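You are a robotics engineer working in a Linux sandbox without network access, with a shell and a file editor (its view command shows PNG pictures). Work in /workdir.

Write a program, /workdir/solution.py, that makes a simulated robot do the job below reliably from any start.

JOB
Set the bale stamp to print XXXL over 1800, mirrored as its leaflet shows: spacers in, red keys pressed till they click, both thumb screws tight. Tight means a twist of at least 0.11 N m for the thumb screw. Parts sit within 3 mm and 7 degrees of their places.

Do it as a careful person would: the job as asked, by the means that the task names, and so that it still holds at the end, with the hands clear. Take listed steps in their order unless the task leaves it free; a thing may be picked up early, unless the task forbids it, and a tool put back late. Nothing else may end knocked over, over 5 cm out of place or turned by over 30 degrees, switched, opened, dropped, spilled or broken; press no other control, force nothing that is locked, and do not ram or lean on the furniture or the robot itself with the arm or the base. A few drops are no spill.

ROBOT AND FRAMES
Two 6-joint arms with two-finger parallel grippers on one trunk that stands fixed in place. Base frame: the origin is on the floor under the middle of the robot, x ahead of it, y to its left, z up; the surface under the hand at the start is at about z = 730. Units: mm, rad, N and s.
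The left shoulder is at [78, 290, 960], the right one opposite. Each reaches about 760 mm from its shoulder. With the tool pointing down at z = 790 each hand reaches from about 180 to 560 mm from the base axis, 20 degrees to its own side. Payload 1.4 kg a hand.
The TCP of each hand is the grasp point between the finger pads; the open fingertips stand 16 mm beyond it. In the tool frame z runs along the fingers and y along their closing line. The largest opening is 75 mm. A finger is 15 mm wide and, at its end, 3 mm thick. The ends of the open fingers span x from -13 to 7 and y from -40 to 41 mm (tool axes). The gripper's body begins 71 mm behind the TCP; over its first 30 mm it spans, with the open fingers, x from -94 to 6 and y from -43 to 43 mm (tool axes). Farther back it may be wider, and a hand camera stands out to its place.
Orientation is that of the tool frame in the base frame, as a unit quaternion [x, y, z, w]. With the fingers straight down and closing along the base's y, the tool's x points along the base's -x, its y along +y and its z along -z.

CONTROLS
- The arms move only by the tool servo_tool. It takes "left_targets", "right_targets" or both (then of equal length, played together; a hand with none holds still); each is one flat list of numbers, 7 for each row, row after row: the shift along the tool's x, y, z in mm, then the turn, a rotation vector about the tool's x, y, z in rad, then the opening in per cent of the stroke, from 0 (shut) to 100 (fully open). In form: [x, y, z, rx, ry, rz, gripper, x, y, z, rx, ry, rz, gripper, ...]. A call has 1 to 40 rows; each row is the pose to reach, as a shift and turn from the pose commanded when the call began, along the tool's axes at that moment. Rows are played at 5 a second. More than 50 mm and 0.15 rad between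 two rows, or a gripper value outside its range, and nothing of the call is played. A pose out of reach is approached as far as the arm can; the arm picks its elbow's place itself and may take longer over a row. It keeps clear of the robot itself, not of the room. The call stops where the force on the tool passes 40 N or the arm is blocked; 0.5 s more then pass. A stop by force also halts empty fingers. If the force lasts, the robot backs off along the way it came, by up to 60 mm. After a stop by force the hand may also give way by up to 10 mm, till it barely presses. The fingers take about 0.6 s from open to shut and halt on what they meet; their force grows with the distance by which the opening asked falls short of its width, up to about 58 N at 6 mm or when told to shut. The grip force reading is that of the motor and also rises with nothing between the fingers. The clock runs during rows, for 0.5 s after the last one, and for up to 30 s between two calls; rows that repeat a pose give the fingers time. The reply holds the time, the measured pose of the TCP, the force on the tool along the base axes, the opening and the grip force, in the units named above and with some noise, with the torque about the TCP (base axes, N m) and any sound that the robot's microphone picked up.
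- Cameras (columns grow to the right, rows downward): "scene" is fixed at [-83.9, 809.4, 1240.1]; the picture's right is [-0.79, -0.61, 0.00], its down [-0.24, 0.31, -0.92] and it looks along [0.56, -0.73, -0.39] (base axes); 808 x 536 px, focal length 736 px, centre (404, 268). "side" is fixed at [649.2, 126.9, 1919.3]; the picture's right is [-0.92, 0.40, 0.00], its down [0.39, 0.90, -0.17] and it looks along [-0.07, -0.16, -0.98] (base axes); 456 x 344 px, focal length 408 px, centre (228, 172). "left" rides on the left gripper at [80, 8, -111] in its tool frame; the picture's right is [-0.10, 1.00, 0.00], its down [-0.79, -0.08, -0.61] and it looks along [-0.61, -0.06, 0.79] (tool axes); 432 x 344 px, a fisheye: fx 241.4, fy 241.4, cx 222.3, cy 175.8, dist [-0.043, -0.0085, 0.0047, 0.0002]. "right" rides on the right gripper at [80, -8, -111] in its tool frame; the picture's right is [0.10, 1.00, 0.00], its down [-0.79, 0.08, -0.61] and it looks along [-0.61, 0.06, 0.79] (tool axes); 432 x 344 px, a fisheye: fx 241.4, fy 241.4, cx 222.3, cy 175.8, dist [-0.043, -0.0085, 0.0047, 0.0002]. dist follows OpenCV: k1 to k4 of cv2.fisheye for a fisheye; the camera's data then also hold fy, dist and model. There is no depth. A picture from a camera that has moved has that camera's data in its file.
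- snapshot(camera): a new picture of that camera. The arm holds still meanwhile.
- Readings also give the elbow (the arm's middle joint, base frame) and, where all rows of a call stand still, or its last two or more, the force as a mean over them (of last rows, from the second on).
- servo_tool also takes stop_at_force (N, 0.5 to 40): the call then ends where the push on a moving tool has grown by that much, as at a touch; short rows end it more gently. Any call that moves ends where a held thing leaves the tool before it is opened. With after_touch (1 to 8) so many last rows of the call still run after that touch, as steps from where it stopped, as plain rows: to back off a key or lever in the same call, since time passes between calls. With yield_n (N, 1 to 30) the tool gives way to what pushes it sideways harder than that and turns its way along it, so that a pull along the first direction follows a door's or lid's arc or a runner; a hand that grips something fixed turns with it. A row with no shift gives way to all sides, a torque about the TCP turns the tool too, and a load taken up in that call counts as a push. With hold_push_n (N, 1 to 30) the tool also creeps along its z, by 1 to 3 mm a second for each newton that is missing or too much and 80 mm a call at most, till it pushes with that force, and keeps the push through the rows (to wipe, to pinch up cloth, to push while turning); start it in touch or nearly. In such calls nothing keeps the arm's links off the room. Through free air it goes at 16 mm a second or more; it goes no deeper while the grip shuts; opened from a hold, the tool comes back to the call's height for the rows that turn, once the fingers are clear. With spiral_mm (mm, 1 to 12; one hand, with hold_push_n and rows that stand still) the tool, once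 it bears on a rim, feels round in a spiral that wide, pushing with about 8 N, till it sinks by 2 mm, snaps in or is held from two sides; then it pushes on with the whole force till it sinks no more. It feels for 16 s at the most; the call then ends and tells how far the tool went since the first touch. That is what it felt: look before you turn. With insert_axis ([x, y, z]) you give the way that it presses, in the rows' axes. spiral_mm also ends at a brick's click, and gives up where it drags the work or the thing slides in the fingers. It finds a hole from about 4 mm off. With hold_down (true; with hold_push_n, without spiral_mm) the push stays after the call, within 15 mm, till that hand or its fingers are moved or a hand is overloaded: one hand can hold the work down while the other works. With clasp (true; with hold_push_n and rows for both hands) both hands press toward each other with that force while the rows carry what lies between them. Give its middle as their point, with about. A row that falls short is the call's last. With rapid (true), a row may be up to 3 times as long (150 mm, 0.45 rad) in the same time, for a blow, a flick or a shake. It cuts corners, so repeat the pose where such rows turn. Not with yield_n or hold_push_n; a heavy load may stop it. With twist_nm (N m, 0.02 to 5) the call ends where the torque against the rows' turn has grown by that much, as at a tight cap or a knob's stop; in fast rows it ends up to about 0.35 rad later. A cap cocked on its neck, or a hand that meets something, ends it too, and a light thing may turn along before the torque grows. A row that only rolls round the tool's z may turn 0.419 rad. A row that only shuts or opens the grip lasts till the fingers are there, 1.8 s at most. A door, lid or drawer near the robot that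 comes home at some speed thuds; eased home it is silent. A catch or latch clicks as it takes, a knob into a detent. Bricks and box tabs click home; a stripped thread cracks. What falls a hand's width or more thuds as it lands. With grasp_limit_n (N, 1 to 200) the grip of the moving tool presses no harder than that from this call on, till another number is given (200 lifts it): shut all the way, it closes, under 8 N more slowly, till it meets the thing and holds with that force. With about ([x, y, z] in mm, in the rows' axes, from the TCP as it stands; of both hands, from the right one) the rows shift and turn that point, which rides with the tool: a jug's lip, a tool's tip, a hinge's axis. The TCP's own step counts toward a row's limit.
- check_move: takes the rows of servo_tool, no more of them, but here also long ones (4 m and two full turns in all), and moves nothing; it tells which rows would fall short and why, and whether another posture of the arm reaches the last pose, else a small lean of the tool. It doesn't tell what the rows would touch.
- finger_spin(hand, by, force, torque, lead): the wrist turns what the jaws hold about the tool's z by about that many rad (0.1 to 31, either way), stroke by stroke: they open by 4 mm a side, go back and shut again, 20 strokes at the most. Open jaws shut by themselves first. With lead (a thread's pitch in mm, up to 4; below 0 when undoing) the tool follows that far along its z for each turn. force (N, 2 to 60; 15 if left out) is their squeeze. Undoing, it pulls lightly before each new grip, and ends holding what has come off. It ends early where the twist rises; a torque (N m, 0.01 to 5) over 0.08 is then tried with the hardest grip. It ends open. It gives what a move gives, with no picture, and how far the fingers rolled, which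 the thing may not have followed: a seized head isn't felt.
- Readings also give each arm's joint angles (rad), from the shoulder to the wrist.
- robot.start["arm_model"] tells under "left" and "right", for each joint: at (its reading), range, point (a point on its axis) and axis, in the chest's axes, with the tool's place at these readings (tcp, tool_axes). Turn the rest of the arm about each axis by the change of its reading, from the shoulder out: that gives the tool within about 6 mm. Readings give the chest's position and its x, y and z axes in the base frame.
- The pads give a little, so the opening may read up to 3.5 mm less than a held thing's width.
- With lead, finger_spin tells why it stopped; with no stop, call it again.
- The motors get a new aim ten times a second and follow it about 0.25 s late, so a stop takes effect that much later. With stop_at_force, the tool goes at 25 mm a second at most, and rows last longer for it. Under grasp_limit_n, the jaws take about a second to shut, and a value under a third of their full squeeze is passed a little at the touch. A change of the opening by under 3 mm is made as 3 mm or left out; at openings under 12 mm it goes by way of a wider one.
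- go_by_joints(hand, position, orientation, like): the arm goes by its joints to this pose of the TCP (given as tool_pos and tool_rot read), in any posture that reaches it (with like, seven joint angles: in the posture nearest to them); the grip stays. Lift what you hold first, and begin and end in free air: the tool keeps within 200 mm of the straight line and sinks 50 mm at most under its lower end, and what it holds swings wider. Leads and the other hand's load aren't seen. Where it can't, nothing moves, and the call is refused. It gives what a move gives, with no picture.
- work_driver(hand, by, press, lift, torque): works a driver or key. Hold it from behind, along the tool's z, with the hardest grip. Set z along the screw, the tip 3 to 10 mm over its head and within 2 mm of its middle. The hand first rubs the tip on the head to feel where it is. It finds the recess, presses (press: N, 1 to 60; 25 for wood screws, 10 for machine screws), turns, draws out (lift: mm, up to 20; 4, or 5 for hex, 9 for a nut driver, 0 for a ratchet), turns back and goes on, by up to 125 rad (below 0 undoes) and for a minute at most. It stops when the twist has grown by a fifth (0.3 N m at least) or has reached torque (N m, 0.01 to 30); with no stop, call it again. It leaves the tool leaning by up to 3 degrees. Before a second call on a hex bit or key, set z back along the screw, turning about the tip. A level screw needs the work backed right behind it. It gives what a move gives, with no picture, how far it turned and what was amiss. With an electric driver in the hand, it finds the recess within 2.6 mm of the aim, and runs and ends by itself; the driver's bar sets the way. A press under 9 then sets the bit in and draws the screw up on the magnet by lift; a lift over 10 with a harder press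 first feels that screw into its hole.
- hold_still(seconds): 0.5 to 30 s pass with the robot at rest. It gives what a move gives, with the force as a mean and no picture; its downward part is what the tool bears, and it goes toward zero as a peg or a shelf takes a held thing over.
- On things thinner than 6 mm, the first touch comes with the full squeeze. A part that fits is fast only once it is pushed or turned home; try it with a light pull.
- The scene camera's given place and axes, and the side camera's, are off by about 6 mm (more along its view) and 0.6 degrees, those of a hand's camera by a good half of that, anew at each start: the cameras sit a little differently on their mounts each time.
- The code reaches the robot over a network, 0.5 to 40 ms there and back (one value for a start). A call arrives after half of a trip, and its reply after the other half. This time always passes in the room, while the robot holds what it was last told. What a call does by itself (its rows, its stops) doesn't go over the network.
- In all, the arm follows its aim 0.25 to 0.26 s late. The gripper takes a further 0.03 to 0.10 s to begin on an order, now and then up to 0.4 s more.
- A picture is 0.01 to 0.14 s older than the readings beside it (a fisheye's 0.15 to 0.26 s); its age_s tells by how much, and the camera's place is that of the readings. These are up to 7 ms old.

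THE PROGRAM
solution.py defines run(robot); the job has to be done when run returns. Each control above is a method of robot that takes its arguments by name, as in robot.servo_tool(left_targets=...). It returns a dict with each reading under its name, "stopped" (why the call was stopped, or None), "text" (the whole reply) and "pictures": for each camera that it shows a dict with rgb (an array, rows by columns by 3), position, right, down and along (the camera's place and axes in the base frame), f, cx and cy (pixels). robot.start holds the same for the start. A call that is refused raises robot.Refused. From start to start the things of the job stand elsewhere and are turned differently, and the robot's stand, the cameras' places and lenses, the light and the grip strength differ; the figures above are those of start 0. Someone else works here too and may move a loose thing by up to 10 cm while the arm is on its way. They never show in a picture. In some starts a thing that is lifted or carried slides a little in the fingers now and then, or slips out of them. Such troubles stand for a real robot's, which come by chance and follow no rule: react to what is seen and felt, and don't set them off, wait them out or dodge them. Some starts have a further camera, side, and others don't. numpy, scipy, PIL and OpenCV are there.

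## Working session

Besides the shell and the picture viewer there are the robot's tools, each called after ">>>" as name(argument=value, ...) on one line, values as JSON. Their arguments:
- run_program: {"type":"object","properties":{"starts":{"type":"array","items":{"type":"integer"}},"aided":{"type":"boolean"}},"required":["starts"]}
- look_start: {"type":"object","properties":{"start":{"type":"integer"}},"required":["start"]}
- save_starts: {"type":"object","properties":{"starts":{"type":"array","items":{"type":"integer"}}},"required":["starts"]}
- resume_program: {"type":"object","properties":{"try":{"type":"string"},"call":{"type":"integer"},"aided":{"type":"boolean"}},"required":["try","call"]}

Start 0 reads:
time_s: 0.0
left_tool_pos: [302.6, 146.0, 1007.8]
left_tool_rot: [0.004, 1.0, 0.002, 0.004]
left_contact_force: [-0.3, 1.5, 0.3]
left_ft_torque: [0.0, -0.03, -0.02]
left_gripper_width: 75.1
left_finger_force: 0.0
left_joint angles: [0.497, 0.204, 0.0, 1.487, 1.443, 1.578, 0.489]
left_elbow: [125.1, 265.1, 1218.9]
right_tool_pos: [358.1, -166.4, 957.6]
right_tool_rot: [-0.003, 1.0, 0.004, 0.002]
right_contact_force: [-0.1, 0.0, 0.8]
right_ft_torque: [0.01, -0.02, 0.01]
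right_gripper_width: 75.1
right_finger_force: 0.0
right_joint angles: [0.37, 0.363, 0.0, 1.482, 1.29, 1.564, 0.363]
right_elbow: [166.1, -258.9, 1207.1]
chest position: [0.1, 0.0, 960.0]
chest axes: [[1.0, 0.0, 0.0], [0.0, 1.0, 0.0], [0.0, 0.0, 1.0]]
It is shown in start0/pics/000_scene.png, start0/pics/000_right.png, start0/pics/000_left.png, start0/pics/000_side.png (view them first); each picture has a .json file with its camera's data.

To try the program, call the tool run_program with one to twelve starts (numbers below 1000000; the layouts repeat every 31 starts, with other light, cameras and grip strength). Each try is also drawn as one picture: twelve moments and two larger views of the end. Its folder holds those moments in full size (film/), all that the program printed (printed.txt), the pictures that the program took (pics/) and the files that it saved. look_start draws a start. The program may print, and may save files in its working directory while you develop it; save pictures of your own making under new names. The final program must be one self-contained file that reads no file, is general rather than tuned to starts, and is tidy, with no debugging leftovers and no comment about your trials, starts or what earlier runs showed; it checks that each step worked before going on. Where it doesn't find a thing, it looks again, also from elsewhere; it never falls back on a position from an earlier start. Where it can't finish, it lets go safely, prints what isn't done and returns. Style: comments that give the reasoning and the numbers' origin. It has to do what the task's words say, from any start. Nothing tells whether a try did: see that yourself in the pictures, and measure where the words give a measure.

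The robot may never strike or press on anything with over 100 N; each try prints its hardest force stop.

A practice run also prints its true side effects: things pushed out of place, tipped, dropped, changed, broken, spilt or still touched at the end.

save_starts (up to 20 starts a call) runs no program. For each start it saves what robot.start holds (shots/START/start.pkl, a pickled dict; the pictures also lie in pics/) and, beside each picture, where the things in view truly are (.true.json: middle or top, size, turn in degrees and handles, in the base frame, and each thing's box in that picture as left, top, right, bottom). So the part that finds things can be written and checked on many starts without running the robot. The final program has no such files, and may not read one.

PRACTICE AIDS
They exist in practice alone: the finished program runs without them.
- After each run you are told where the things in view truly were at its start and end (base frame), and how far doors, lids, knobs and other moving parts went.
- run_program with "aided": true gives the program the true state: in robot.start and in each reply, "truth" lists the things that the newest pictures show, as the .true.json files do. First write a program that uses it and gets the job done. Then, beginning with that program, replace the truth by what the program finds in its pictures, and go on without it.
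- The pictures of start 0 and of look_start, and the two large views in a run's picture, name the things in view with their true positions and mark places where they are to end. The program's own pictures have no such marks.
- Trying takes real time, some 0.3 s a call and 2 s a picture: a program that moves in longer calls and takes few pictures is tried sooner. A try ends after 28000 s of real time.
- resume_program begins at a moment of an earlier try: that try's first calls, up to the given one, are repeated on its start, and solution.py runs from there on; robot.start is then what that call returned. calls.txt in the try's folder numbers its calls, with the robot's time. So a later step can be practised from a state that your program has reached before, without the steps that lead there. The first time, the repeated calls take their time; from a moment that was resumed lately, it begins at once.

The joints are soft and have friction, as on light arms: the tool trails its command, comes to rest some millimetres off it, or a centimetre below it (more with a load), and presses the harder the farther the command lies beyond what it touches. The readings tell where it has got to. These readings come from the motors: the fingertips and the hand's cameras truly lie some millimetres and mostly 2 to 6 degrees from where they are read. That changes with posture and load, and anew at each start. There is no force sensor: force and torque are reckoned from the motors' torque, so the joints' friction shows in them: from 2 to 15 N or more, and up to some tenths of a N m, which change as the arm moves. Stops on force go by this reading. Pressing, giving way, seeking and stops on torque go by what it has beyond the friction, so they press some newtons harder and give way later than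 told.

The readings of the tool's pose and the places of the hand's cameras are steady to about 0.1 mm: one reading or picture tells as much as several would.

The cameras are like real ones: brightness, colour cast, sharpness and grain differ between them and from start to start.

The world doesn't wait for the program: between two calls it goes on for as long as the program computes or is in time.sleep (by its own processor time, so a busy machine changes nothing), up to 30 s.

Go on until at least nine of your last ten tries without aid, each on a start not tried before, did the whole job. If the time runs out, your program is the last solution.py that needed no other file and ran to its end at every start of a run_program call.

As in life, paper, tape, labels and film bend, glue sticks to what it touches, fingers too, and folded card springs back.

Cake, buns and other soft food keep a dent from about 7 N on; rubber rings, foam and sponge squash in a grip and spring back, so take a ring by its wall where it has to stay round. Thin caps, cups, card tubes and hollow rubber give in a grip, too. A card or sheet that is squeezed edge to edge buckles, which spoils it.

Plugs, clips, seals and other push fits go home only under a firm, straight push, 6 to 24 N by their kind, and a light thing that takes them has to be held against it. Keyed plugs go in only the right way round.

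```bash
cd /workdir; ls -laR . | head -50; cat start0/pics/*.json; nproc; free -g; python3 -c "import cv2, numpy, scipy; print(cv2.__version__, numpy.__version__, scipy.__version__)"
```

```text
.:
total 16
drwxr-xr-x  4 agent agent 4096 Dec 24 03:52 .
drwxr-xr-x 22 root  root  4096 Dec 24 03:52 ..
drwxr-xr-x  2 agent agent 4096 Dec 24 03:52 pics
drwxr-xr-x  3 agent agent 4096 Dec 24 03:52 start0

./pics:
total 8
drwxr-xr-x 2 agent agent 4096 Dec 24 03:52 .
drwxr-xr-x 4 agent agent 4096 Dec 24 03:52 ..

./start0:
total 12
drwxr-xr-x 3 agent agent 4096 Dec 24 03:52 .
drwxr-xr-x 4 agent agent 4096 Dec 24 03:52 ..
drwxr-xr-x 2 agent agent 4096 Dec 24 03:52 pics

./start0/pics:
total 1408
drwxr-xr-x 2 agent agent   4096 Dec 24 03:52 .
drwxr-xr-x 3 agent agent   4096 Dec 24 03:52 ..
-rw-r--r-- 1 agent agent    272 Jan  1  1970 000_left.json
-rw-r--r-- 1 agent agent 226850 Jan  1  1970 000_left.png
-rw-r--r-- 1 agent agent    270 Jan  1  1970 000_right.json
-rw-r--r-- 1 agent agent 261038 Jan  1  1970 000_right.png
-rw-r--r-- 1 agent agent    197 Jan  1  1970 000_scene.json
-rw-r--r-- 1 agent agent 643664 Jan  1  1970 000_scene.png
-rw-r--r-- 1 agent agent    195 Jan  1  1970 000_side.json
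-rw-r--r-- 1 agent agent 276888 Jan  1  1970 000_side.png
{"position": [221.1, 154.0, 1117.3], "right": [0.1061, 0.9944, 0.0049], "down": [0.7821, -0.0866, 0.617], "along": [0.6139, -0.0616, -0.7869], "f": 241.4, "cx": 222.3, "cy": 175.8, "fy": 241.4, "dist": [-0.043, -0.0085, 0.0047, 0.0002], "model": "fisheye", "age_s": 0.226}{"position": [277.0, -176.2, 1067.9], "right": [-0.1056, 0.9943, 0.0091], "down": [0.7853, 0.0778, 0.6143], "along": [0.6102, 0.072, -0.789], "f": 241.4, "cx": 222.3, "cy": 175.8, "fy": 241.4, "dist": [-0.043, -0.0085, 0.0047, 0.0002], "model": "fisheye", "age_s": 0.17}{"position": [-83.9, 809.4, 1240.1], "right": [-0.7908, -0.6121, 0.0], "down": [-0.2414, 0.3119, -0.9189], "along": [0.5625, -0.7267, -0.3944], "f": 736.3, "cx": 404.0, "cy": 268.0, "age_s": 0.017}{"position": [649.2, 126.9, 1919.3], "right": [-0.9169, 0.3991, 0.0], "down": [0.393, 0.9029, -0.1742], "along": [-0.0695, -0.1598, -0.9847], "f": 407.8, "cx": 228.0, "cy": 172.0, "age_s": 0.019}2
               total        used        free      shared  buff/cache   available
Mem:               3           0           3           0           0           3
Swap:              0           0           0
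4.12.0 2.3.5 1.16.1
```

View /workdir/start0/pics/000_scene.png

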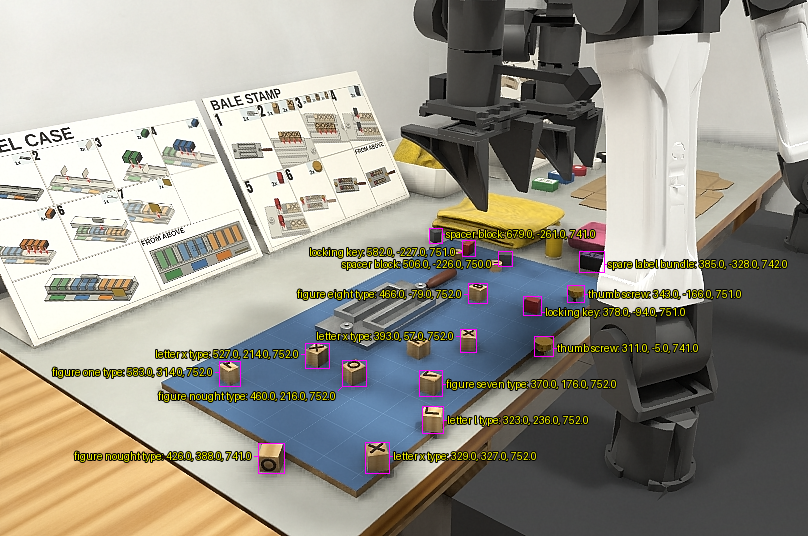

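View /workdir/start0/pics/000_right.png

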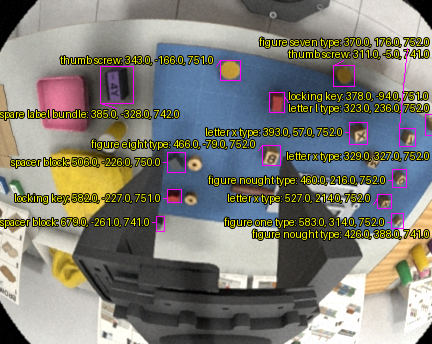

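View /workdir/start0/pics/000_left.png

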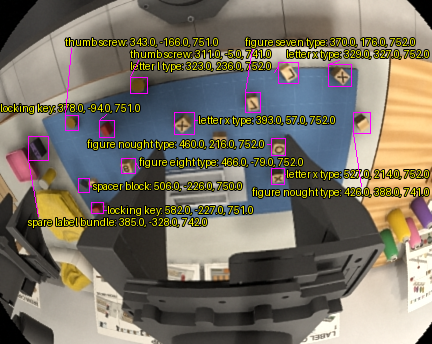

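View /workdir/start0/pics/000_side.png

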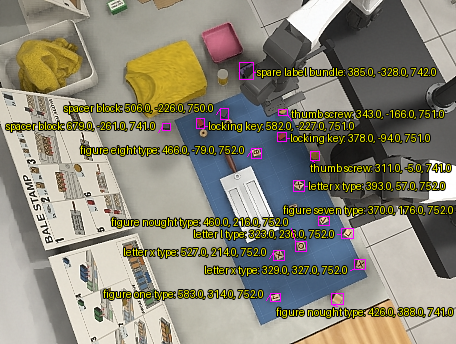

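>>> save_starts(starts=[0,1,2,3,4,5,6,7,8,9,10,11,12,13,14,15,16,17,18,19])

```text
shots/0: start.pkl, pics/000_scene.true.json, pics/000_right.true.json, pics/000_left.true.json, pics/000_side.true.json
shots/1: start.pkl, pics/000_scene.true.json, pics/000_right.true.json, pics/000_left.true.json, pics/000_side.true.json
shots/2: start.pkl, pics/000_scene.true.json, pics/000_right.true.json, pics/000_left.true.json, pics/000_side.true.json
shots/3: start.pkl, pics/000_scene.true.json, pics/000_right.true.json, pics/000_left.true.json, pics/000_side.true.json
shots/4: start.pkl, pics/000_scene.true.json, pics/000_right.true.json, pics/000_left.true.json, pics/000_side.true.json
shots/5: start.pkl, pics/000_scene.true.json, pics/000_right.true.json, pics/000_left.true.json, pics/000_side.true.json
shots/6: start.pkl, pics/000_scene.true.json, pics/000_right.true.json, pics/000_left.true.json, pics/000_side.true.json
shots/7: start.pkl, pics/000_scene.true.json, pics/000_right.true.json, pics/000_left.true.json, pics/000_side.true.json
shots/8: start.pkl, pics/000_scene.true.json, pics/000_right.true.json, pics/000_left.true.json, pics/000_side.true.json
shots/9: start.pkl, pics/000_scene.true.json, pics/000_right.true.json, pics/000_left.true.json, pics/000_side.true.json
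shots/10: start.pkl, pics/000_scene.true.json, pics/000_right.true.json, pics/000_left.true.json, pics/000_side.true.json
shots/11: start.pkl, pics/000_scene.true.json, pics/000_right.true.json, pics/000_left.true.json, pics/000_side.true.json
shots/12: start.pkl, pics/000_scene.true.json, pics/000_right.true.json, pics/000_left.true.json, pics/000_side.true.json
shots/13: start.pkl, 
shots/14: start.pkl, pics/000_scene.true.json, pics/000_right.true.json, pics/000_left.true.json, pics/000_side.true.json
shots/15: start.pkl, pics/000_scene.true.json, pics/000_right.true.json, pics/000_left.true.json, pics/000_side.true.json
shots/16: start.pkl, pics/000_scene.true.json, pics/000_right.true.json, pics/000_left.true.json, pics/000_side.true.json
shots/17: start.pkl, pics/000_scene.true.json, pics/000_right.true.json, pics/000_left.true.json, pics/000_side.true.json
shots/18: start.pkl, pics/000_scene.true.json, pics/000_right.true.json, pics/000_left.true.json, pics/000_side.true.json
shots/19: start.pkl, pics/000_scene.true.json, pics/000_right.true.json, pics/000_left.true.json, pics/000_side.true.json
```

>>> save_starts(starts=[20,21,22,23,24,25,26,27,28,29,30,31,32,33,34,35,36,37,38,44])

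```text
shots/20: start.pkl, pics/000_scene.true.json, pics/000_right.true.json, pics/000_left.true.json, pics/000_side.true.json
shots/21: start.pkl, pics/000_scene.true.json, pics/000_right.true.json, pics/000_left.true.json, pics/000_side.true.json
shots/22: start.pkl, pics/000_scene.true.json, pics/000_right.true.json, pics/000_left.true.json, pics/000_side.true.json
shots/23: start.pkl, pics/000_scene.true.json, pics/000_right.true.json, pics/000_left.true.json, pics/000_side.true.json
shots/24: start.pkl, pics/000_scene.true.json, pics/000_right.true.json, pics/000_left.true.json, pics/000_side.true.json
shots/25: start.pkl, pics/000_scene.true.json, pics/000_right.true.json, pics/000_left.true.json, pics/000_side.true.json
shots/26: start.pkl, pics/000_scene.true.json, pics/000_right.true.json, pics/000_left.true.json, pics/000_side.true.json
shots/27: start.pkl, pics/000_scene.true.json, pics/000_right.true.json, pics/000_left.true.json, pics/000_side.true.json
shots/28: start.pkl, pics/000_scene.true.json, pics/000_right.true.json, pics/000_left.true.json, pics/000_side.true.json
shots/29: start.pkl, pics/000_scene.true.json, pics/000_right.true.json, pics/000_left.true.json, pics/000_side.true.json
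shots/30: start.pkl, pics/000_scene.true.json, pics/000_right.true.json, pics/000_left.true.json, pics/000_side.true.json
shots/31: start.pkl, pics/000_scene.true.json, pics/000_right.true.json, pics/000_left.true.json, pics/000_side.true.json
shots/32: start.pkl, pics/000_scene.true.json, pics/000_right.true.json, pics/000_left.true.json, pics/000_side.true.json
shots/33: start.pkl, pics/000_scene.true.json, pics/000_right.true.json, pics/000_left.true.json, pics/000_side.true.json
shots/34: start.pkl, pics/000_scene.true.json, pics/000_right.true.json, pics/000_left.true.json, pics/000_side.true.json
shots/35: start.pkl, pics/000_scene.true.json, pics/000_right.true.json, pics/000_left.true.json, pics/000_side.true.json
shots/36: start.pkl, pics/000_scene.true.json, pics/000_right.true.json, pics/000_left.true.json, pics/000_side.true.json
shots/37: start.pkl, pics/000_scene.true.json, pics/000_right.true.json, pics/000_left.true.json, pics/000_side.true.json
shots/38: start.pkl, pics/000_scene.true.json, pics/000_right.true.json, pics/000_left.true.json, pics/000_side.true.json
shots/44: start.pkl, 
```

```bash
cd /workdir; ls shots/0 shots/0/pics shots/13 shots/13/pics; cat shots/0/pics/000_scene.true.json; echo; python3 -c "
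import pickle
d=pickle.load(open('shots/0/start.pkl','rb'))
for k,v in d.items():
    if k=='pictures':
        for c,p in v.items(): print(c,{a:(b if a!='rgb' else b.shape) for a,b in p.items()})
    else: print(k,v)
d=pickle.load(open('shots/13/start.pkl','rb'))
print(d)
"
```

```text
shots/0:
pics
start.pkl

shots/0/pics:
000_left.json
000_left.png
000_left.true.json
000_right.json
000_right.png
000_right.true.json
000_scene.json
000_scene.png
000_scene.true.json
000_side.json
000_side.png
000_side.true.json

shots/13:
pics
start.pkl

shots/13/pics:
000_left.json
000_left.png
000_right.json
000_right.png
000_scene.json
000_scene.png
000_side.json
000_side.png
{"time_s": 0.0, "things": [{"name": "letter x type", "centre": [393.0, 57.0, 752.0], "size": [20.0, 22.0, 24.0], "yaw": 30.0, "tilt": 0, "foot_top_z": [740.0, 764.0], "box": [460, 329, 476, 352]}, {"name": "letter x type", "centre": [329.0, 327.0, 752.0], "size": [20.0, 22.0, 24.0], "yaw": -40.0, "tilt": 0, "foot_top_z": [740.0, 764.0], "box": [365, 442, 389, 473]}, {"name": "letter x type", "centre": [527.0, 214.0, 752.0], "size": [20.0, 22.0, 24.0], "yaw": 6.0, "tilt": 0, "foot_top_z": [740.0, 764.0], "box": [305, 343, 329, 368]}, {"name": "letter l type", "centre": [323.0, 236.0, 752.0], "size": [18.0, 22.0, 24.0], "yaw": 121.0, "tilt": 0, "foot_top_z": [740.0, 764.0], "box": [422, 406, 443, 433]}, {"name": "spacer block", "centre": [506.0, -226.0, 750.0], "size": [16.0, 22.0, 21.0], "yaw": 126.0, "tilt": 0, "foot_top_z": [740.0, 761.0], "box": [498, 251, 512, 266]}, {"name": "figure one type", "centre": [583.0, 314.0, 752.0], "size": [15.0, 22.0, 24.0], "yaw": -96.0, "tilt": 0, "foot_top_z": [740.0, 764.0], "box": [219, 361, 240, 386]}, {"name": "figure eight type", "centre": [466.0, -79.0, 752.0], "size": [20.0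, 22.0, 24.0], "yaw": 87.0, "tilt": 0, "foot_top_z": [740.0, 764.0], "box": [468, 283, 487, 303]}, {"name": "figure nought type", "centre": [460.0, 216.0, 752.0], "size": [22.0, 22.0, 24.0], "yaw": -13.0, "tilt": 0, "foot_top_z": [740.0, 764.0], "box": [342, 360, 366, 386]}, {"name": "figure nought type", "centre": [426.0, 388.0, 741.0], "size": [22.0, 22.0, 24.0], "yaw": -176.0, "tilt": 90, "foot_top_z": [730.0, 751.0], "box": [258, 443, 284, 473]}, {"name": "spacer block", "centre": [679.0, -261.0, 741.0], "size": [16.0, 22.0, 21.0], "yaw": -114.0, "tilt": 90, "foot_top_z": [730.0, 752.0], "box": [429, 228, 442, 243]}, {"name": "locking key", "centre": [378.0, -94.0, 751.0], "size": [14.0, 22.0, 22.0], "yaw": 99.0, "tilt": 0, "foot_top_z": [740.0, 761.0], "box": [523, 296, 541, 315]}, {"name": "locking key", "centre": [582.0, -227.0, 751.0], "size": [14.0, 22.0, 22.0], "yaw": 5.0, "tilt": 0, "foot_top_z": [740.0, 761.0], "box": [462, 240, 475, 256]}, {"name": "thumb screw", "centre": [311.0, -5.0, 741.0], "size": [25.0, 25.0, 22.0], "yaw": -100.0, "tilt": 0, "foot_top_z": [730.0, 752.0], "box": [534, 336, 553, 356]}, {"name": "thumb screw", "centre": [343.0, -166.0, 751.0], "size": [25.0, 25.0, 22.0], "yaw": -167.0, "tilt": 0, "foot_top_z": [740.0, 762.0], "box": [567, 285, 584, 302]}, {"name": "figure seven type", "centre": [370.0, 176.0, 752.0], "size": [17.0, 22.0, 24.0], "yaw": -85.0, "tilt": 0, "foot_top_z": [740.0, 764.0], "box": [419, 370, 442, 396]}, {"name": "spare label bundle", "centre": [385.0, -328.0, 742.0], "size": [28.0, 45.0, 24.0], "yaw": -84.0, "tilt": 0, "foot_top_z": [730.0, 754.0], "box": [579, 251, 604, 272]}]}
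stopped None
text time_s: 0.0
left_tool_pos: [302.6, 146.0, 1007.8]
left_tool_rot: [0.004, 1.0, 0.002, 0.004]
left_contact_force: [-0.3, 1.5, 0.3]
left_ft_torque: [0.0, -0.03, -0.02]
left_gripper_width: 75.1
left_finger_force: 0.0
left_joint angles: [0.497, 0.204, 0.0, 1.487, 1.443, 1.578, 0.489]
left_elbow: [125.1, 265.1, 1218.9]
right_tool_pos: [358.1, -166.4, 957.6]
right_tool_rot: [-0.003, 1.0, 0.004, 0.002]
right_contact_force: [-0.1, 0.0, 0.8]
right_ft_torque: [0.01, -0.02, 0.01]
right_gripper_width: 75.1
right_finger_force: 0.0
right_joint angles: [0.37, 0.363, 0.0, 1.482, 1.29, 1.564, 0.363]
right_elbow: [166.1, -258.9, 1207.1]
chest position: [0.1, 0.0, 960.0]
chest axes: [[1.0, 0.0, 0.0], [0.0, 1.0, 0.0], [0.0, 0.0, 1.0]]
time_s 0.0
left_tool_pos [302.6, 146.0, 1007.8]
left_tool_rot [0.004, 1.0, 0.002, 0.004]
left_contact_force [-0.3, 1.5, 0.3]
left_ft_torque [0.0, -0.03, -0.02]
left_gripper_width 75.1
left_finger_force 0.0
left_joint angles [0.497, 0.204, 0.0, 1.487, 1.443, 1.578, 0.489]
left_elbow [125.1, 265.1, 1218.9]
right_tool_pos [358.1, -166.4, 957.6]
right_tool_rot [-0.003, 1.0, 0.004, 0.002]
right_contact_force [-0.1, 0.0, 0.8]
right_ft_torque [0.01, -0.02, 0.01]
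right_gripper_width 75.1
right_finger_force 0.0
right_joint angles [0.37, 0.363, 0.0, 1.482, 1.29, 1.564, 0.363]
right_elbow [166.1, -258.9, 1207.1]
chest position [0.1, 0.0, 960.0]
chest axes [[1.0, 0.0, 0.0], [0.0, 1.0, 0.0], [0.0, 0.0, 1.0]]
scene {'position': array([ -83.9,  809.4, 1240.1]), 'right': array([-0.7908, -0.6121,  0.    ]), 'down': array([-0.2414,  0.3119, -0.9189]), 'along': array([ 0.5625, -0.7267, -0.3944]), 'f': 736.3, 'cx': 404.0, 'cy': 268.0, 'age_s': 0.017, 'rgb': (536, 808, 3)}
right {'position': array([ 277. , -176.2, 1067.9]), 'right': array([-0.1056,  0.9943,  0.0091]), 'down': array([0.7853, 0.0778, 0.6143]), 'along': array([ 0.6102,  0.072 , -0.789 ]), 'f': 241.4, 'cx': 222.3, 'cy': 175.8, 'fy': 241.4, 'dist': array([-0.043 , -0.0085,  0.0047,  0.0002]), 'model': 'fisheye', 'age_s': 0.17, 'rgb': (344, 432, 3)}
left {'position': array([ 221.1,  154. , 1117.3]), 'right': array([0.1061, 0.9944, 0.0049]), 'down': array([ 0.7821, -0.0866,  0.617 ]), 'along': array([ 0.6139, -0.0616, -0.7869]), 'f': 241.4, 'cx': 222.3, 'cy': 175.8, 'fy': 241.4, 'dist': array([-0.043 , -0.0085,  0.0047,  0.0002]), 'model': 'fisheye', 'age_s': 0.226, 'rgb': (344, 432, 3)}
side {'position': array([ 649.2,  126.9, 1919.3]), 'right': array([-0.9169,  0.3991,  0.    ]), 'down': array([ 0.393 ,  0.9029, -0.1742]), 'along': array([-0.0695, -0.1598, -0.9847]), 'f': 407.8, 'cx': 228.0, 'cy': 172.0, 'age_s': 0.019, 'rgb': (344, 456, 3)}
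arm_model {'left': {'at': [0.49794, 0.20455, 0.0, 1.48754, 1.44339, 1.57865, 0.48869], 'range': [[-2.58309, 3.01942], [-1.53589, 2.05949], [0.0, 0.0], [0.03491, 3.05433], [-1.53589, 1.53589], [0.03491, 3.10669], [-2.05949, 2.05949]], 'point': [[60.0, 300.0, -40.9], [77.6, 290.4, 0.0], [77.6, 290.4, 0.0], [124.7, 264.8, 258.5], [344.7, 145.2, 288.4], [379.8, 126.1, 214.7], [345.4, 145.1, 179.1]], 'axis': [[0.0, 0.0, -1.0], [0.4777, 0.8785, 0.0], [0.0, 0.0, 0.0], [0.4777, 0.8785, 0.0], [0.4777, 0.8785, 0.0], [0.8785, -0.4776, 0.0062], [-0.0091, -0.0039, 1.0]], 'slides': [False, False, False, False, False, False, False], 'tcp': [302.6, 146.0, 47.7], 'tool_axes': [[-0.9999, 0.0093, -0.0091], [0.0093, 1.0, 0.004], [0.0091, 0.0039, -1.0]]}, 'right': {'at': [0.37001, 0.36303, 0.0, 1.48248, 1.28927, 1.56434, 0.36233], 'range': [[-2.58309, 3.01942], [-1.53589, 2.05949], [0.0, 0.0], [0.03491, 3.05433], [-1.53589, 1.53589], [0.03491, 3.10669], [-2.05949, 2.05949]], 'point': [[60.0, -300.0, -40.9], [78.6, -292.7, 0.0], [78.6, -292.7, 0.0], [166.0, -258.9, 246.8], [401.1, -167.7, 238.1], [438.4, -153.2, 164.4], [401.7, -167.2, 128.8]], 'axis': [[0.0, 0.0, 1.0], [-0.3616, 0.9323, 0.0], [0.0, 0.0, 0.0], [-0.3616, 0.9323, 0.0], [-0.3616, 0.9323, 0.0], [-0.9323, -0.3616, -0.0069], [0.0041, 0.0084, -1.0]], 'slides': [False, False, False, False, False, False, False], 'tcp': [358.2, -166.5, -2.4], 'tool_axes': [[-1.0, -0.0076, -0.0042], [-0.0076, 0.9999, 0.0084], [0.0041, 0.0084, -1.0]]}}
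{'stopped': None, 'text': 'time_s: 0.0\nleft_tool_pos: [324.5, 227.4, 990.9]\nleft_tool_rot: [0.003, 1.0, 0.002, 0.003]\nleft_contact_force: [-1.2, 0.8, -0.5]\nleft_ft_torque: [-0.02, 0.01, -0.04]\nleft_gripper_width: 75.0\nleft_finger_force: 0.0\nleft_joint angles: [0.236, 0.168, 0.0, 1.597, 1.372, 1.576, 0.229]\nleft_elbow: [122.0, 285.0, 1219.8]\nright_tool_pos: [272.1, -20.2, 958.2]\nright_tool_rot: [-0.005, 1.0, 0.005, 0.0]\nright_contact_force: [-0.3, -0.4, -0.4]\nright_ft_torque: [0.01, 0.03, 0.01]\nright_gripper_width: 75.0\nright_finger_force: 0.1\nright_joint angles: [0.827, 0.412, 0.0, 1.414, 1.311, 1.564, 0.817]\nright_elbow: [144.9, -208.0, 1201.8]\nchest position: [-0.0, 0.1, 960.0]\nchest axes: [[1.0, 0.0004, 0.0], [-0.0004, 1.0, 0.0], [0.0, 0.0, 1.0]]', 'time_s': 0.0, 'left_tool_pos': [324.5, 227.4, 990.9], 'left_tool_rot': [0.003, 1.0, 0.002, 0.003], 'left_contact_force': [-1.2, 0.8, -0.5], 'left_ft_torque': [-0.02, 0.01, -0.04], 'left_gripper_width': 75.0, 'left_finger_force': 0.0, 'left_joint angles': [0.236, 0.168, 0.0, 1.597, 1.372, 1.576, 0.229], 'left_elbow': [122.0, 285.0, 1219.8], 'right_tool_pos': [272.1, -20.2, 958.2], 'right_tool_rot': [-0.005, 1.0, 0.005, 0.0], 'right_contact_force': [-0.3, -0.4, -0.4], 'right_ft_torque': [0.01, 0.03, 0.01], 'right_gripper_width': 75.0, 'right_finger_force': 0.1, 'right_joint angles': [0.827, 0.412, 0.0, 1.414, 1.311, 1.564, 0.817], 'right_elbow': [144.9, -208.0, 1201.8], 'chest position': [-0.0, 0.1, 960.0], 'chest axes': [[1.0, 0.0004, 0.0], [-0.0004, 1.0, 0.0], [0.0, 0.0, 1.0]], 'pictures': {'scene': {'position': array([  79.5,  961.9, 1270.3]), 'right': array([-0.9601, -0.2798,  0.    ]), 'down': array([-0.1269,  0.4354, -0.8913]), 'along': array([ 0.2493, -0.8557, -0.4535]), 'f': 736.3, 'cx': 404.0, 'cy':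 268.0, 'age_s': 0.027, 'rgb': array([[[190, 179, 167],
        [192, 183, 171],
        [189, 181, 168],
        ...,
        [184, 176, 166],
        [185, 176, 165],
        [187, 178, 167]],

       [[187, 178, 166],
        [187, 178, 166],
        [189, 179, 167],
        ...,
        [184, 177, 167],
        [183, 174, 163],
        [186, 177, 165]],

       [[186, 177, 168],
        [185, 176, 166],
        [187, 177, 166],
        ...,
        [183, 175, 164],
        [181, 173, 162],
        [182, 174, 162]],

       ...,

       [[177, 133,  81],
        [179, 135,  82],
        [178, 135,  81],
        ...,
        [174, 167, 156],
        [174, 164, 155],
        [175, 165, 155]],

       [[176, 131,  80],
        [178, 133,  82],
        [184, 140,  88],
        ...,
        [176, 168, 156],
        [175, 166, 155],
        [177, 168, 157]],

       [[174, 131,  78],
        [183, 138,  86],
        [188, 144,  90],
        ...,
        [176, 168, 155],
        [175, 166, 153],
        [177, 166, 154]]], shape=(536, 808, 3), dtype=uint8)}, 'right': {'position': array([ 191.6,  -31. , 1068.6]), 'right': array([-0.1089,  0.994 ,  0.0095]), 'down': array([0.786 , 0.0803, 0.6131]), 'along': array([ 0.6086,  0.0743, -0.79  ]), 'f': 241.4, 'cx': 222.3, 'cy': 175.8, 'fy': 241.4, 'dist': array([-0.043 , -0.0085,  0.0047,  0.0002]), 'model': 'fisheye', 'age_s': 0.208, 'rgb': array([[[1, 0, 0],
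        [1, 0, 0],
        [1, 0, 0],
        ...,
        [0, 0, 0],
        [3, 1, 4],
        [0, 0, 0]],

       [[0, 0, 0],
        [2, 1, 0],
        [0, 0, 0],
        ...,
        [0, 0, 0],
        [0, 0, 0],
        [0, 0, 1]],

       [[0, 0, 0],
        [0, 0, 1],
        [1, 2, 3],
        ...,
        [0, 0, 0],
        [0, 0, 0],
        [0, 0, 0]],

       ...,

       [[0, 0, 0],
        [0, 0, 0],
        [0, 0, 0],
        ...,
        [0, 0, 0],
        [0, 0, 0],
        [0, 1, 0]],

       [[0, 0, 0],
        [1, 0, 0],
        [0, 0, 0],
        ...,
        [0, 0, 0],
        [0, 0, 1],
        [0, 0, 0]],

       [[0, 0, 0],
        [1, 0, 0],
        [3, 1, 0],
        ...,
        [0, 0, 0],
        [0, 0, 0],
        [0, 0, 0]]], shape=(344, 432, 3), dtype=uint8)}, 'left': {'position': array([ 243.5,  235.2, 1100.9]), 'right': array([0.104 , 0.9946, 0.0045]), 'down': array([ 0.7824, -0.0846,  0.6171]), 'along': array([ 0.6141, -0.0607, -0.787 ]), 'f': 241.4, 'cx': 222.3, 'cy': 175.8, 'fy': 241.4, 'dist': array([-0.043 , -0.0085,  0.0047,  0.0002]), 'model': 'fisheye', 'age_s': 0.2, 'rgb': array([[[0, 0, 0],
        [1, 1, 1],
        [2, 2, 1],
        ...,
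        [0, 0, 0],
        [0, 0, 0],
        [0, 0, 1]],

       [[0, 0, 1],
        [1, 0, 2],
        [0, 1, 1],
        ...,
        [3, 1, 2],
        [4, 2, 2],
        [2, 2, 2]],

       [[0, 0, 1],
        [0, 0, 0],
        [0, 1, 0],
        ...,
        [1, 1, 1],
        [2, 2, 2],
        [1, 1, 2]],

       ...,

       [[0, 0, 0],
        [0, 0, 0],
        [1, 1, 1],
        ...,
        [2, 1, 1],
        [2, 1, 1],
        [2, 1, 1]],

       [[0, 0, 1],
        [1, 0, 0],
        [2, 2, 1],
        ...,
        [2, 1, 2],
        [3, 1, 1],
        [2, 2, 1]],

       [[1, 1, 0],
        [1, 2, 2],
        [0, 0, 1],
        ...,
        [0, 0, 0],
        [1, 1, 2],
        [0, 0, 0]]], shape=(344, 432, 3), dtype=uint8)}, 'side': {'position': array([ 667.3,   84.2, 1870.7]), 'right': array([-0.197 ,  0.9804,  0.    ]), 'down': array([ 0.9538,  0.1917, -0.2312]), 'along': array([-0.2267, -0.0456, -0.9729]), 'f': 407.3, 'cx': 228.0, 'cy': 172.0, 'age_s': 0.042, 'rgb': array([[[164, 165, 155],
        [159, 161, 151],
        [167, 163, 156],
        ...,
        [195, 193, 182],
        [196, 192, 181],
        [198, 193, 182]],

       [[161, 160, 152],
        [161, 160, 153],
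        [168, 166, 159],
        ...,
        [194, 191, 181],
        [192, 189, 178],
        [194, 190, 180]],

       [[168, 167, 161],
        [162, 160, 154],
        [167, 164, 156],
        ...,
        [191, 189, 180],
        [196, 192, 181],
        [196, 191, 181]],

       ...,

       [[ 79,  74,  67],
        [ 78,  73,  64],
        [ 78,  75,  65],
        ...,
        [ 63, 105,  58],
        [ 62, 107,  60],
        [ 60, 106,  61]],

       [[ 88,  83,  76],
        [ 87,  84,  75],
        [ 89,  87,  76],
        ...,
        [ 63, 102,  58],
        [ 60, 104,  58],
        [ 60, 107,  59]],

       [[ 92,  88,  80],
        [ 88,  86,  80],
        [ 96,  94,  87],
        ...,
        [ 62, 103,  56],
        [ 57, 102,  53],
        [ 57, 102,  53]]], shape=(344, 456, 3), dtype=uint8)}}, 'arm_model': {'left': {'at': [0.23544, 0.1679, 0.0, 1.5975, 1.37131, 1.57621, 0.22794], 'range': [[-2.58309, 3.01942], [-1.53589, 2.05949], [0.0, 0.0], [0.03491, 3.05433], [-1.53589, 1.53589], [0.03491, 3.10669], [-2.05949, 2.05949]], 'point': [[60.0, 300.0, -40.9], [79.4, 295.3, 0.0], [79.4, 295.3, 0.0], [122.3, 285.0, 260.3], [367.4, 226.2, 271.8], [406.1, 217.0, 198.0], [367.9, 226.3, 162.5]], 'axis': [[0.0, 0.0, -1.0], [0.2333, 0.9724, 0.0], [0.0, 0.0, 0.0], [0.2333, 0.9724, 0.0], [0.2333, 0.9724, 0.0], [0.9724, -0.2333, 0.0049], [-0.006, -0.0042, 1.0]], 'slides': [False, False, False, False, False, False, False], 'tcp': [324.7, 227.2, 31.2], 'tool_axes': [[-1.0, 0.0075, -0.006], [0.0075, 1.0, 0.0042], [0.006, 0.0042, -1.0]]}, 'right': {'at': [0.82694, 0.41137, 0.0, 1.41337, 1.30987, 1.56382, 0.81629], 'range': [[-2.58309, 3.01942], [-1.53589, 2.05949], [0.0, 0.0], [0.03491, 3.05433], [-1.53589, 1.53589], [0.03491, 3.10669], [-2.05949, 2.05949]], 'point': [[60.0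, -300.0, -40.9], [73.5, -285.3, 0.0], [73.5, -285.3, 0.0], [145.0, -207.6, 242.0], [315.8, -22.0, 238.5], [342.9, 7.5, 164.8], [316.1, -21.3, 129.2]], 'axis': [[0.0, 0.0, 1.0], [-0.7359, 0.6771, 0.0], [0.0, 0.0, 0.0], [-0.7359, 0.6771, 0.0], [-0.7359, 0.6771, 0.0], [-0.6771, -0.7359, -0.0069], [-0.0005, 0.0098, -1.0]], 'slides': [False, False, False, False, False, False, False], 'tcp': [272.1, -20.4, -1.8], 'tool_axes': [[-0.9999, -0.0108, 0.0003], [-0.0108, 0.9999, 0.0098], [-0.0005, 0.0098, -1.0]]}}}
```

```bash
cd /workdir; mkdir -p v; python3 -c "
from PIL import Image
im=Image.open('shots/0/pics/000_scene.png')
im.crop((190,60,420,260)).resize((1380,1200),Image.LANCZOS).save('v/a.png')
im.crop((290,220,600,400)).resize((1550,900),Image.LANCZOS).save('v/b.png')
ims=[Image.open(f'shots/{i}/pics/000_scene.png') for i in range(31)]
for k in range(3):
    M=Image.new('RGB',(606*3,402*4))
    for j,i in enumerate(ims[k*12:k*12+12]):
        M.paste(i.resize((606,402),Image.LANCZOS),((j%3)*606,(j//3)*402))
    M.save(f'v/m{k}.png')
"
```

```text
(no output)
```

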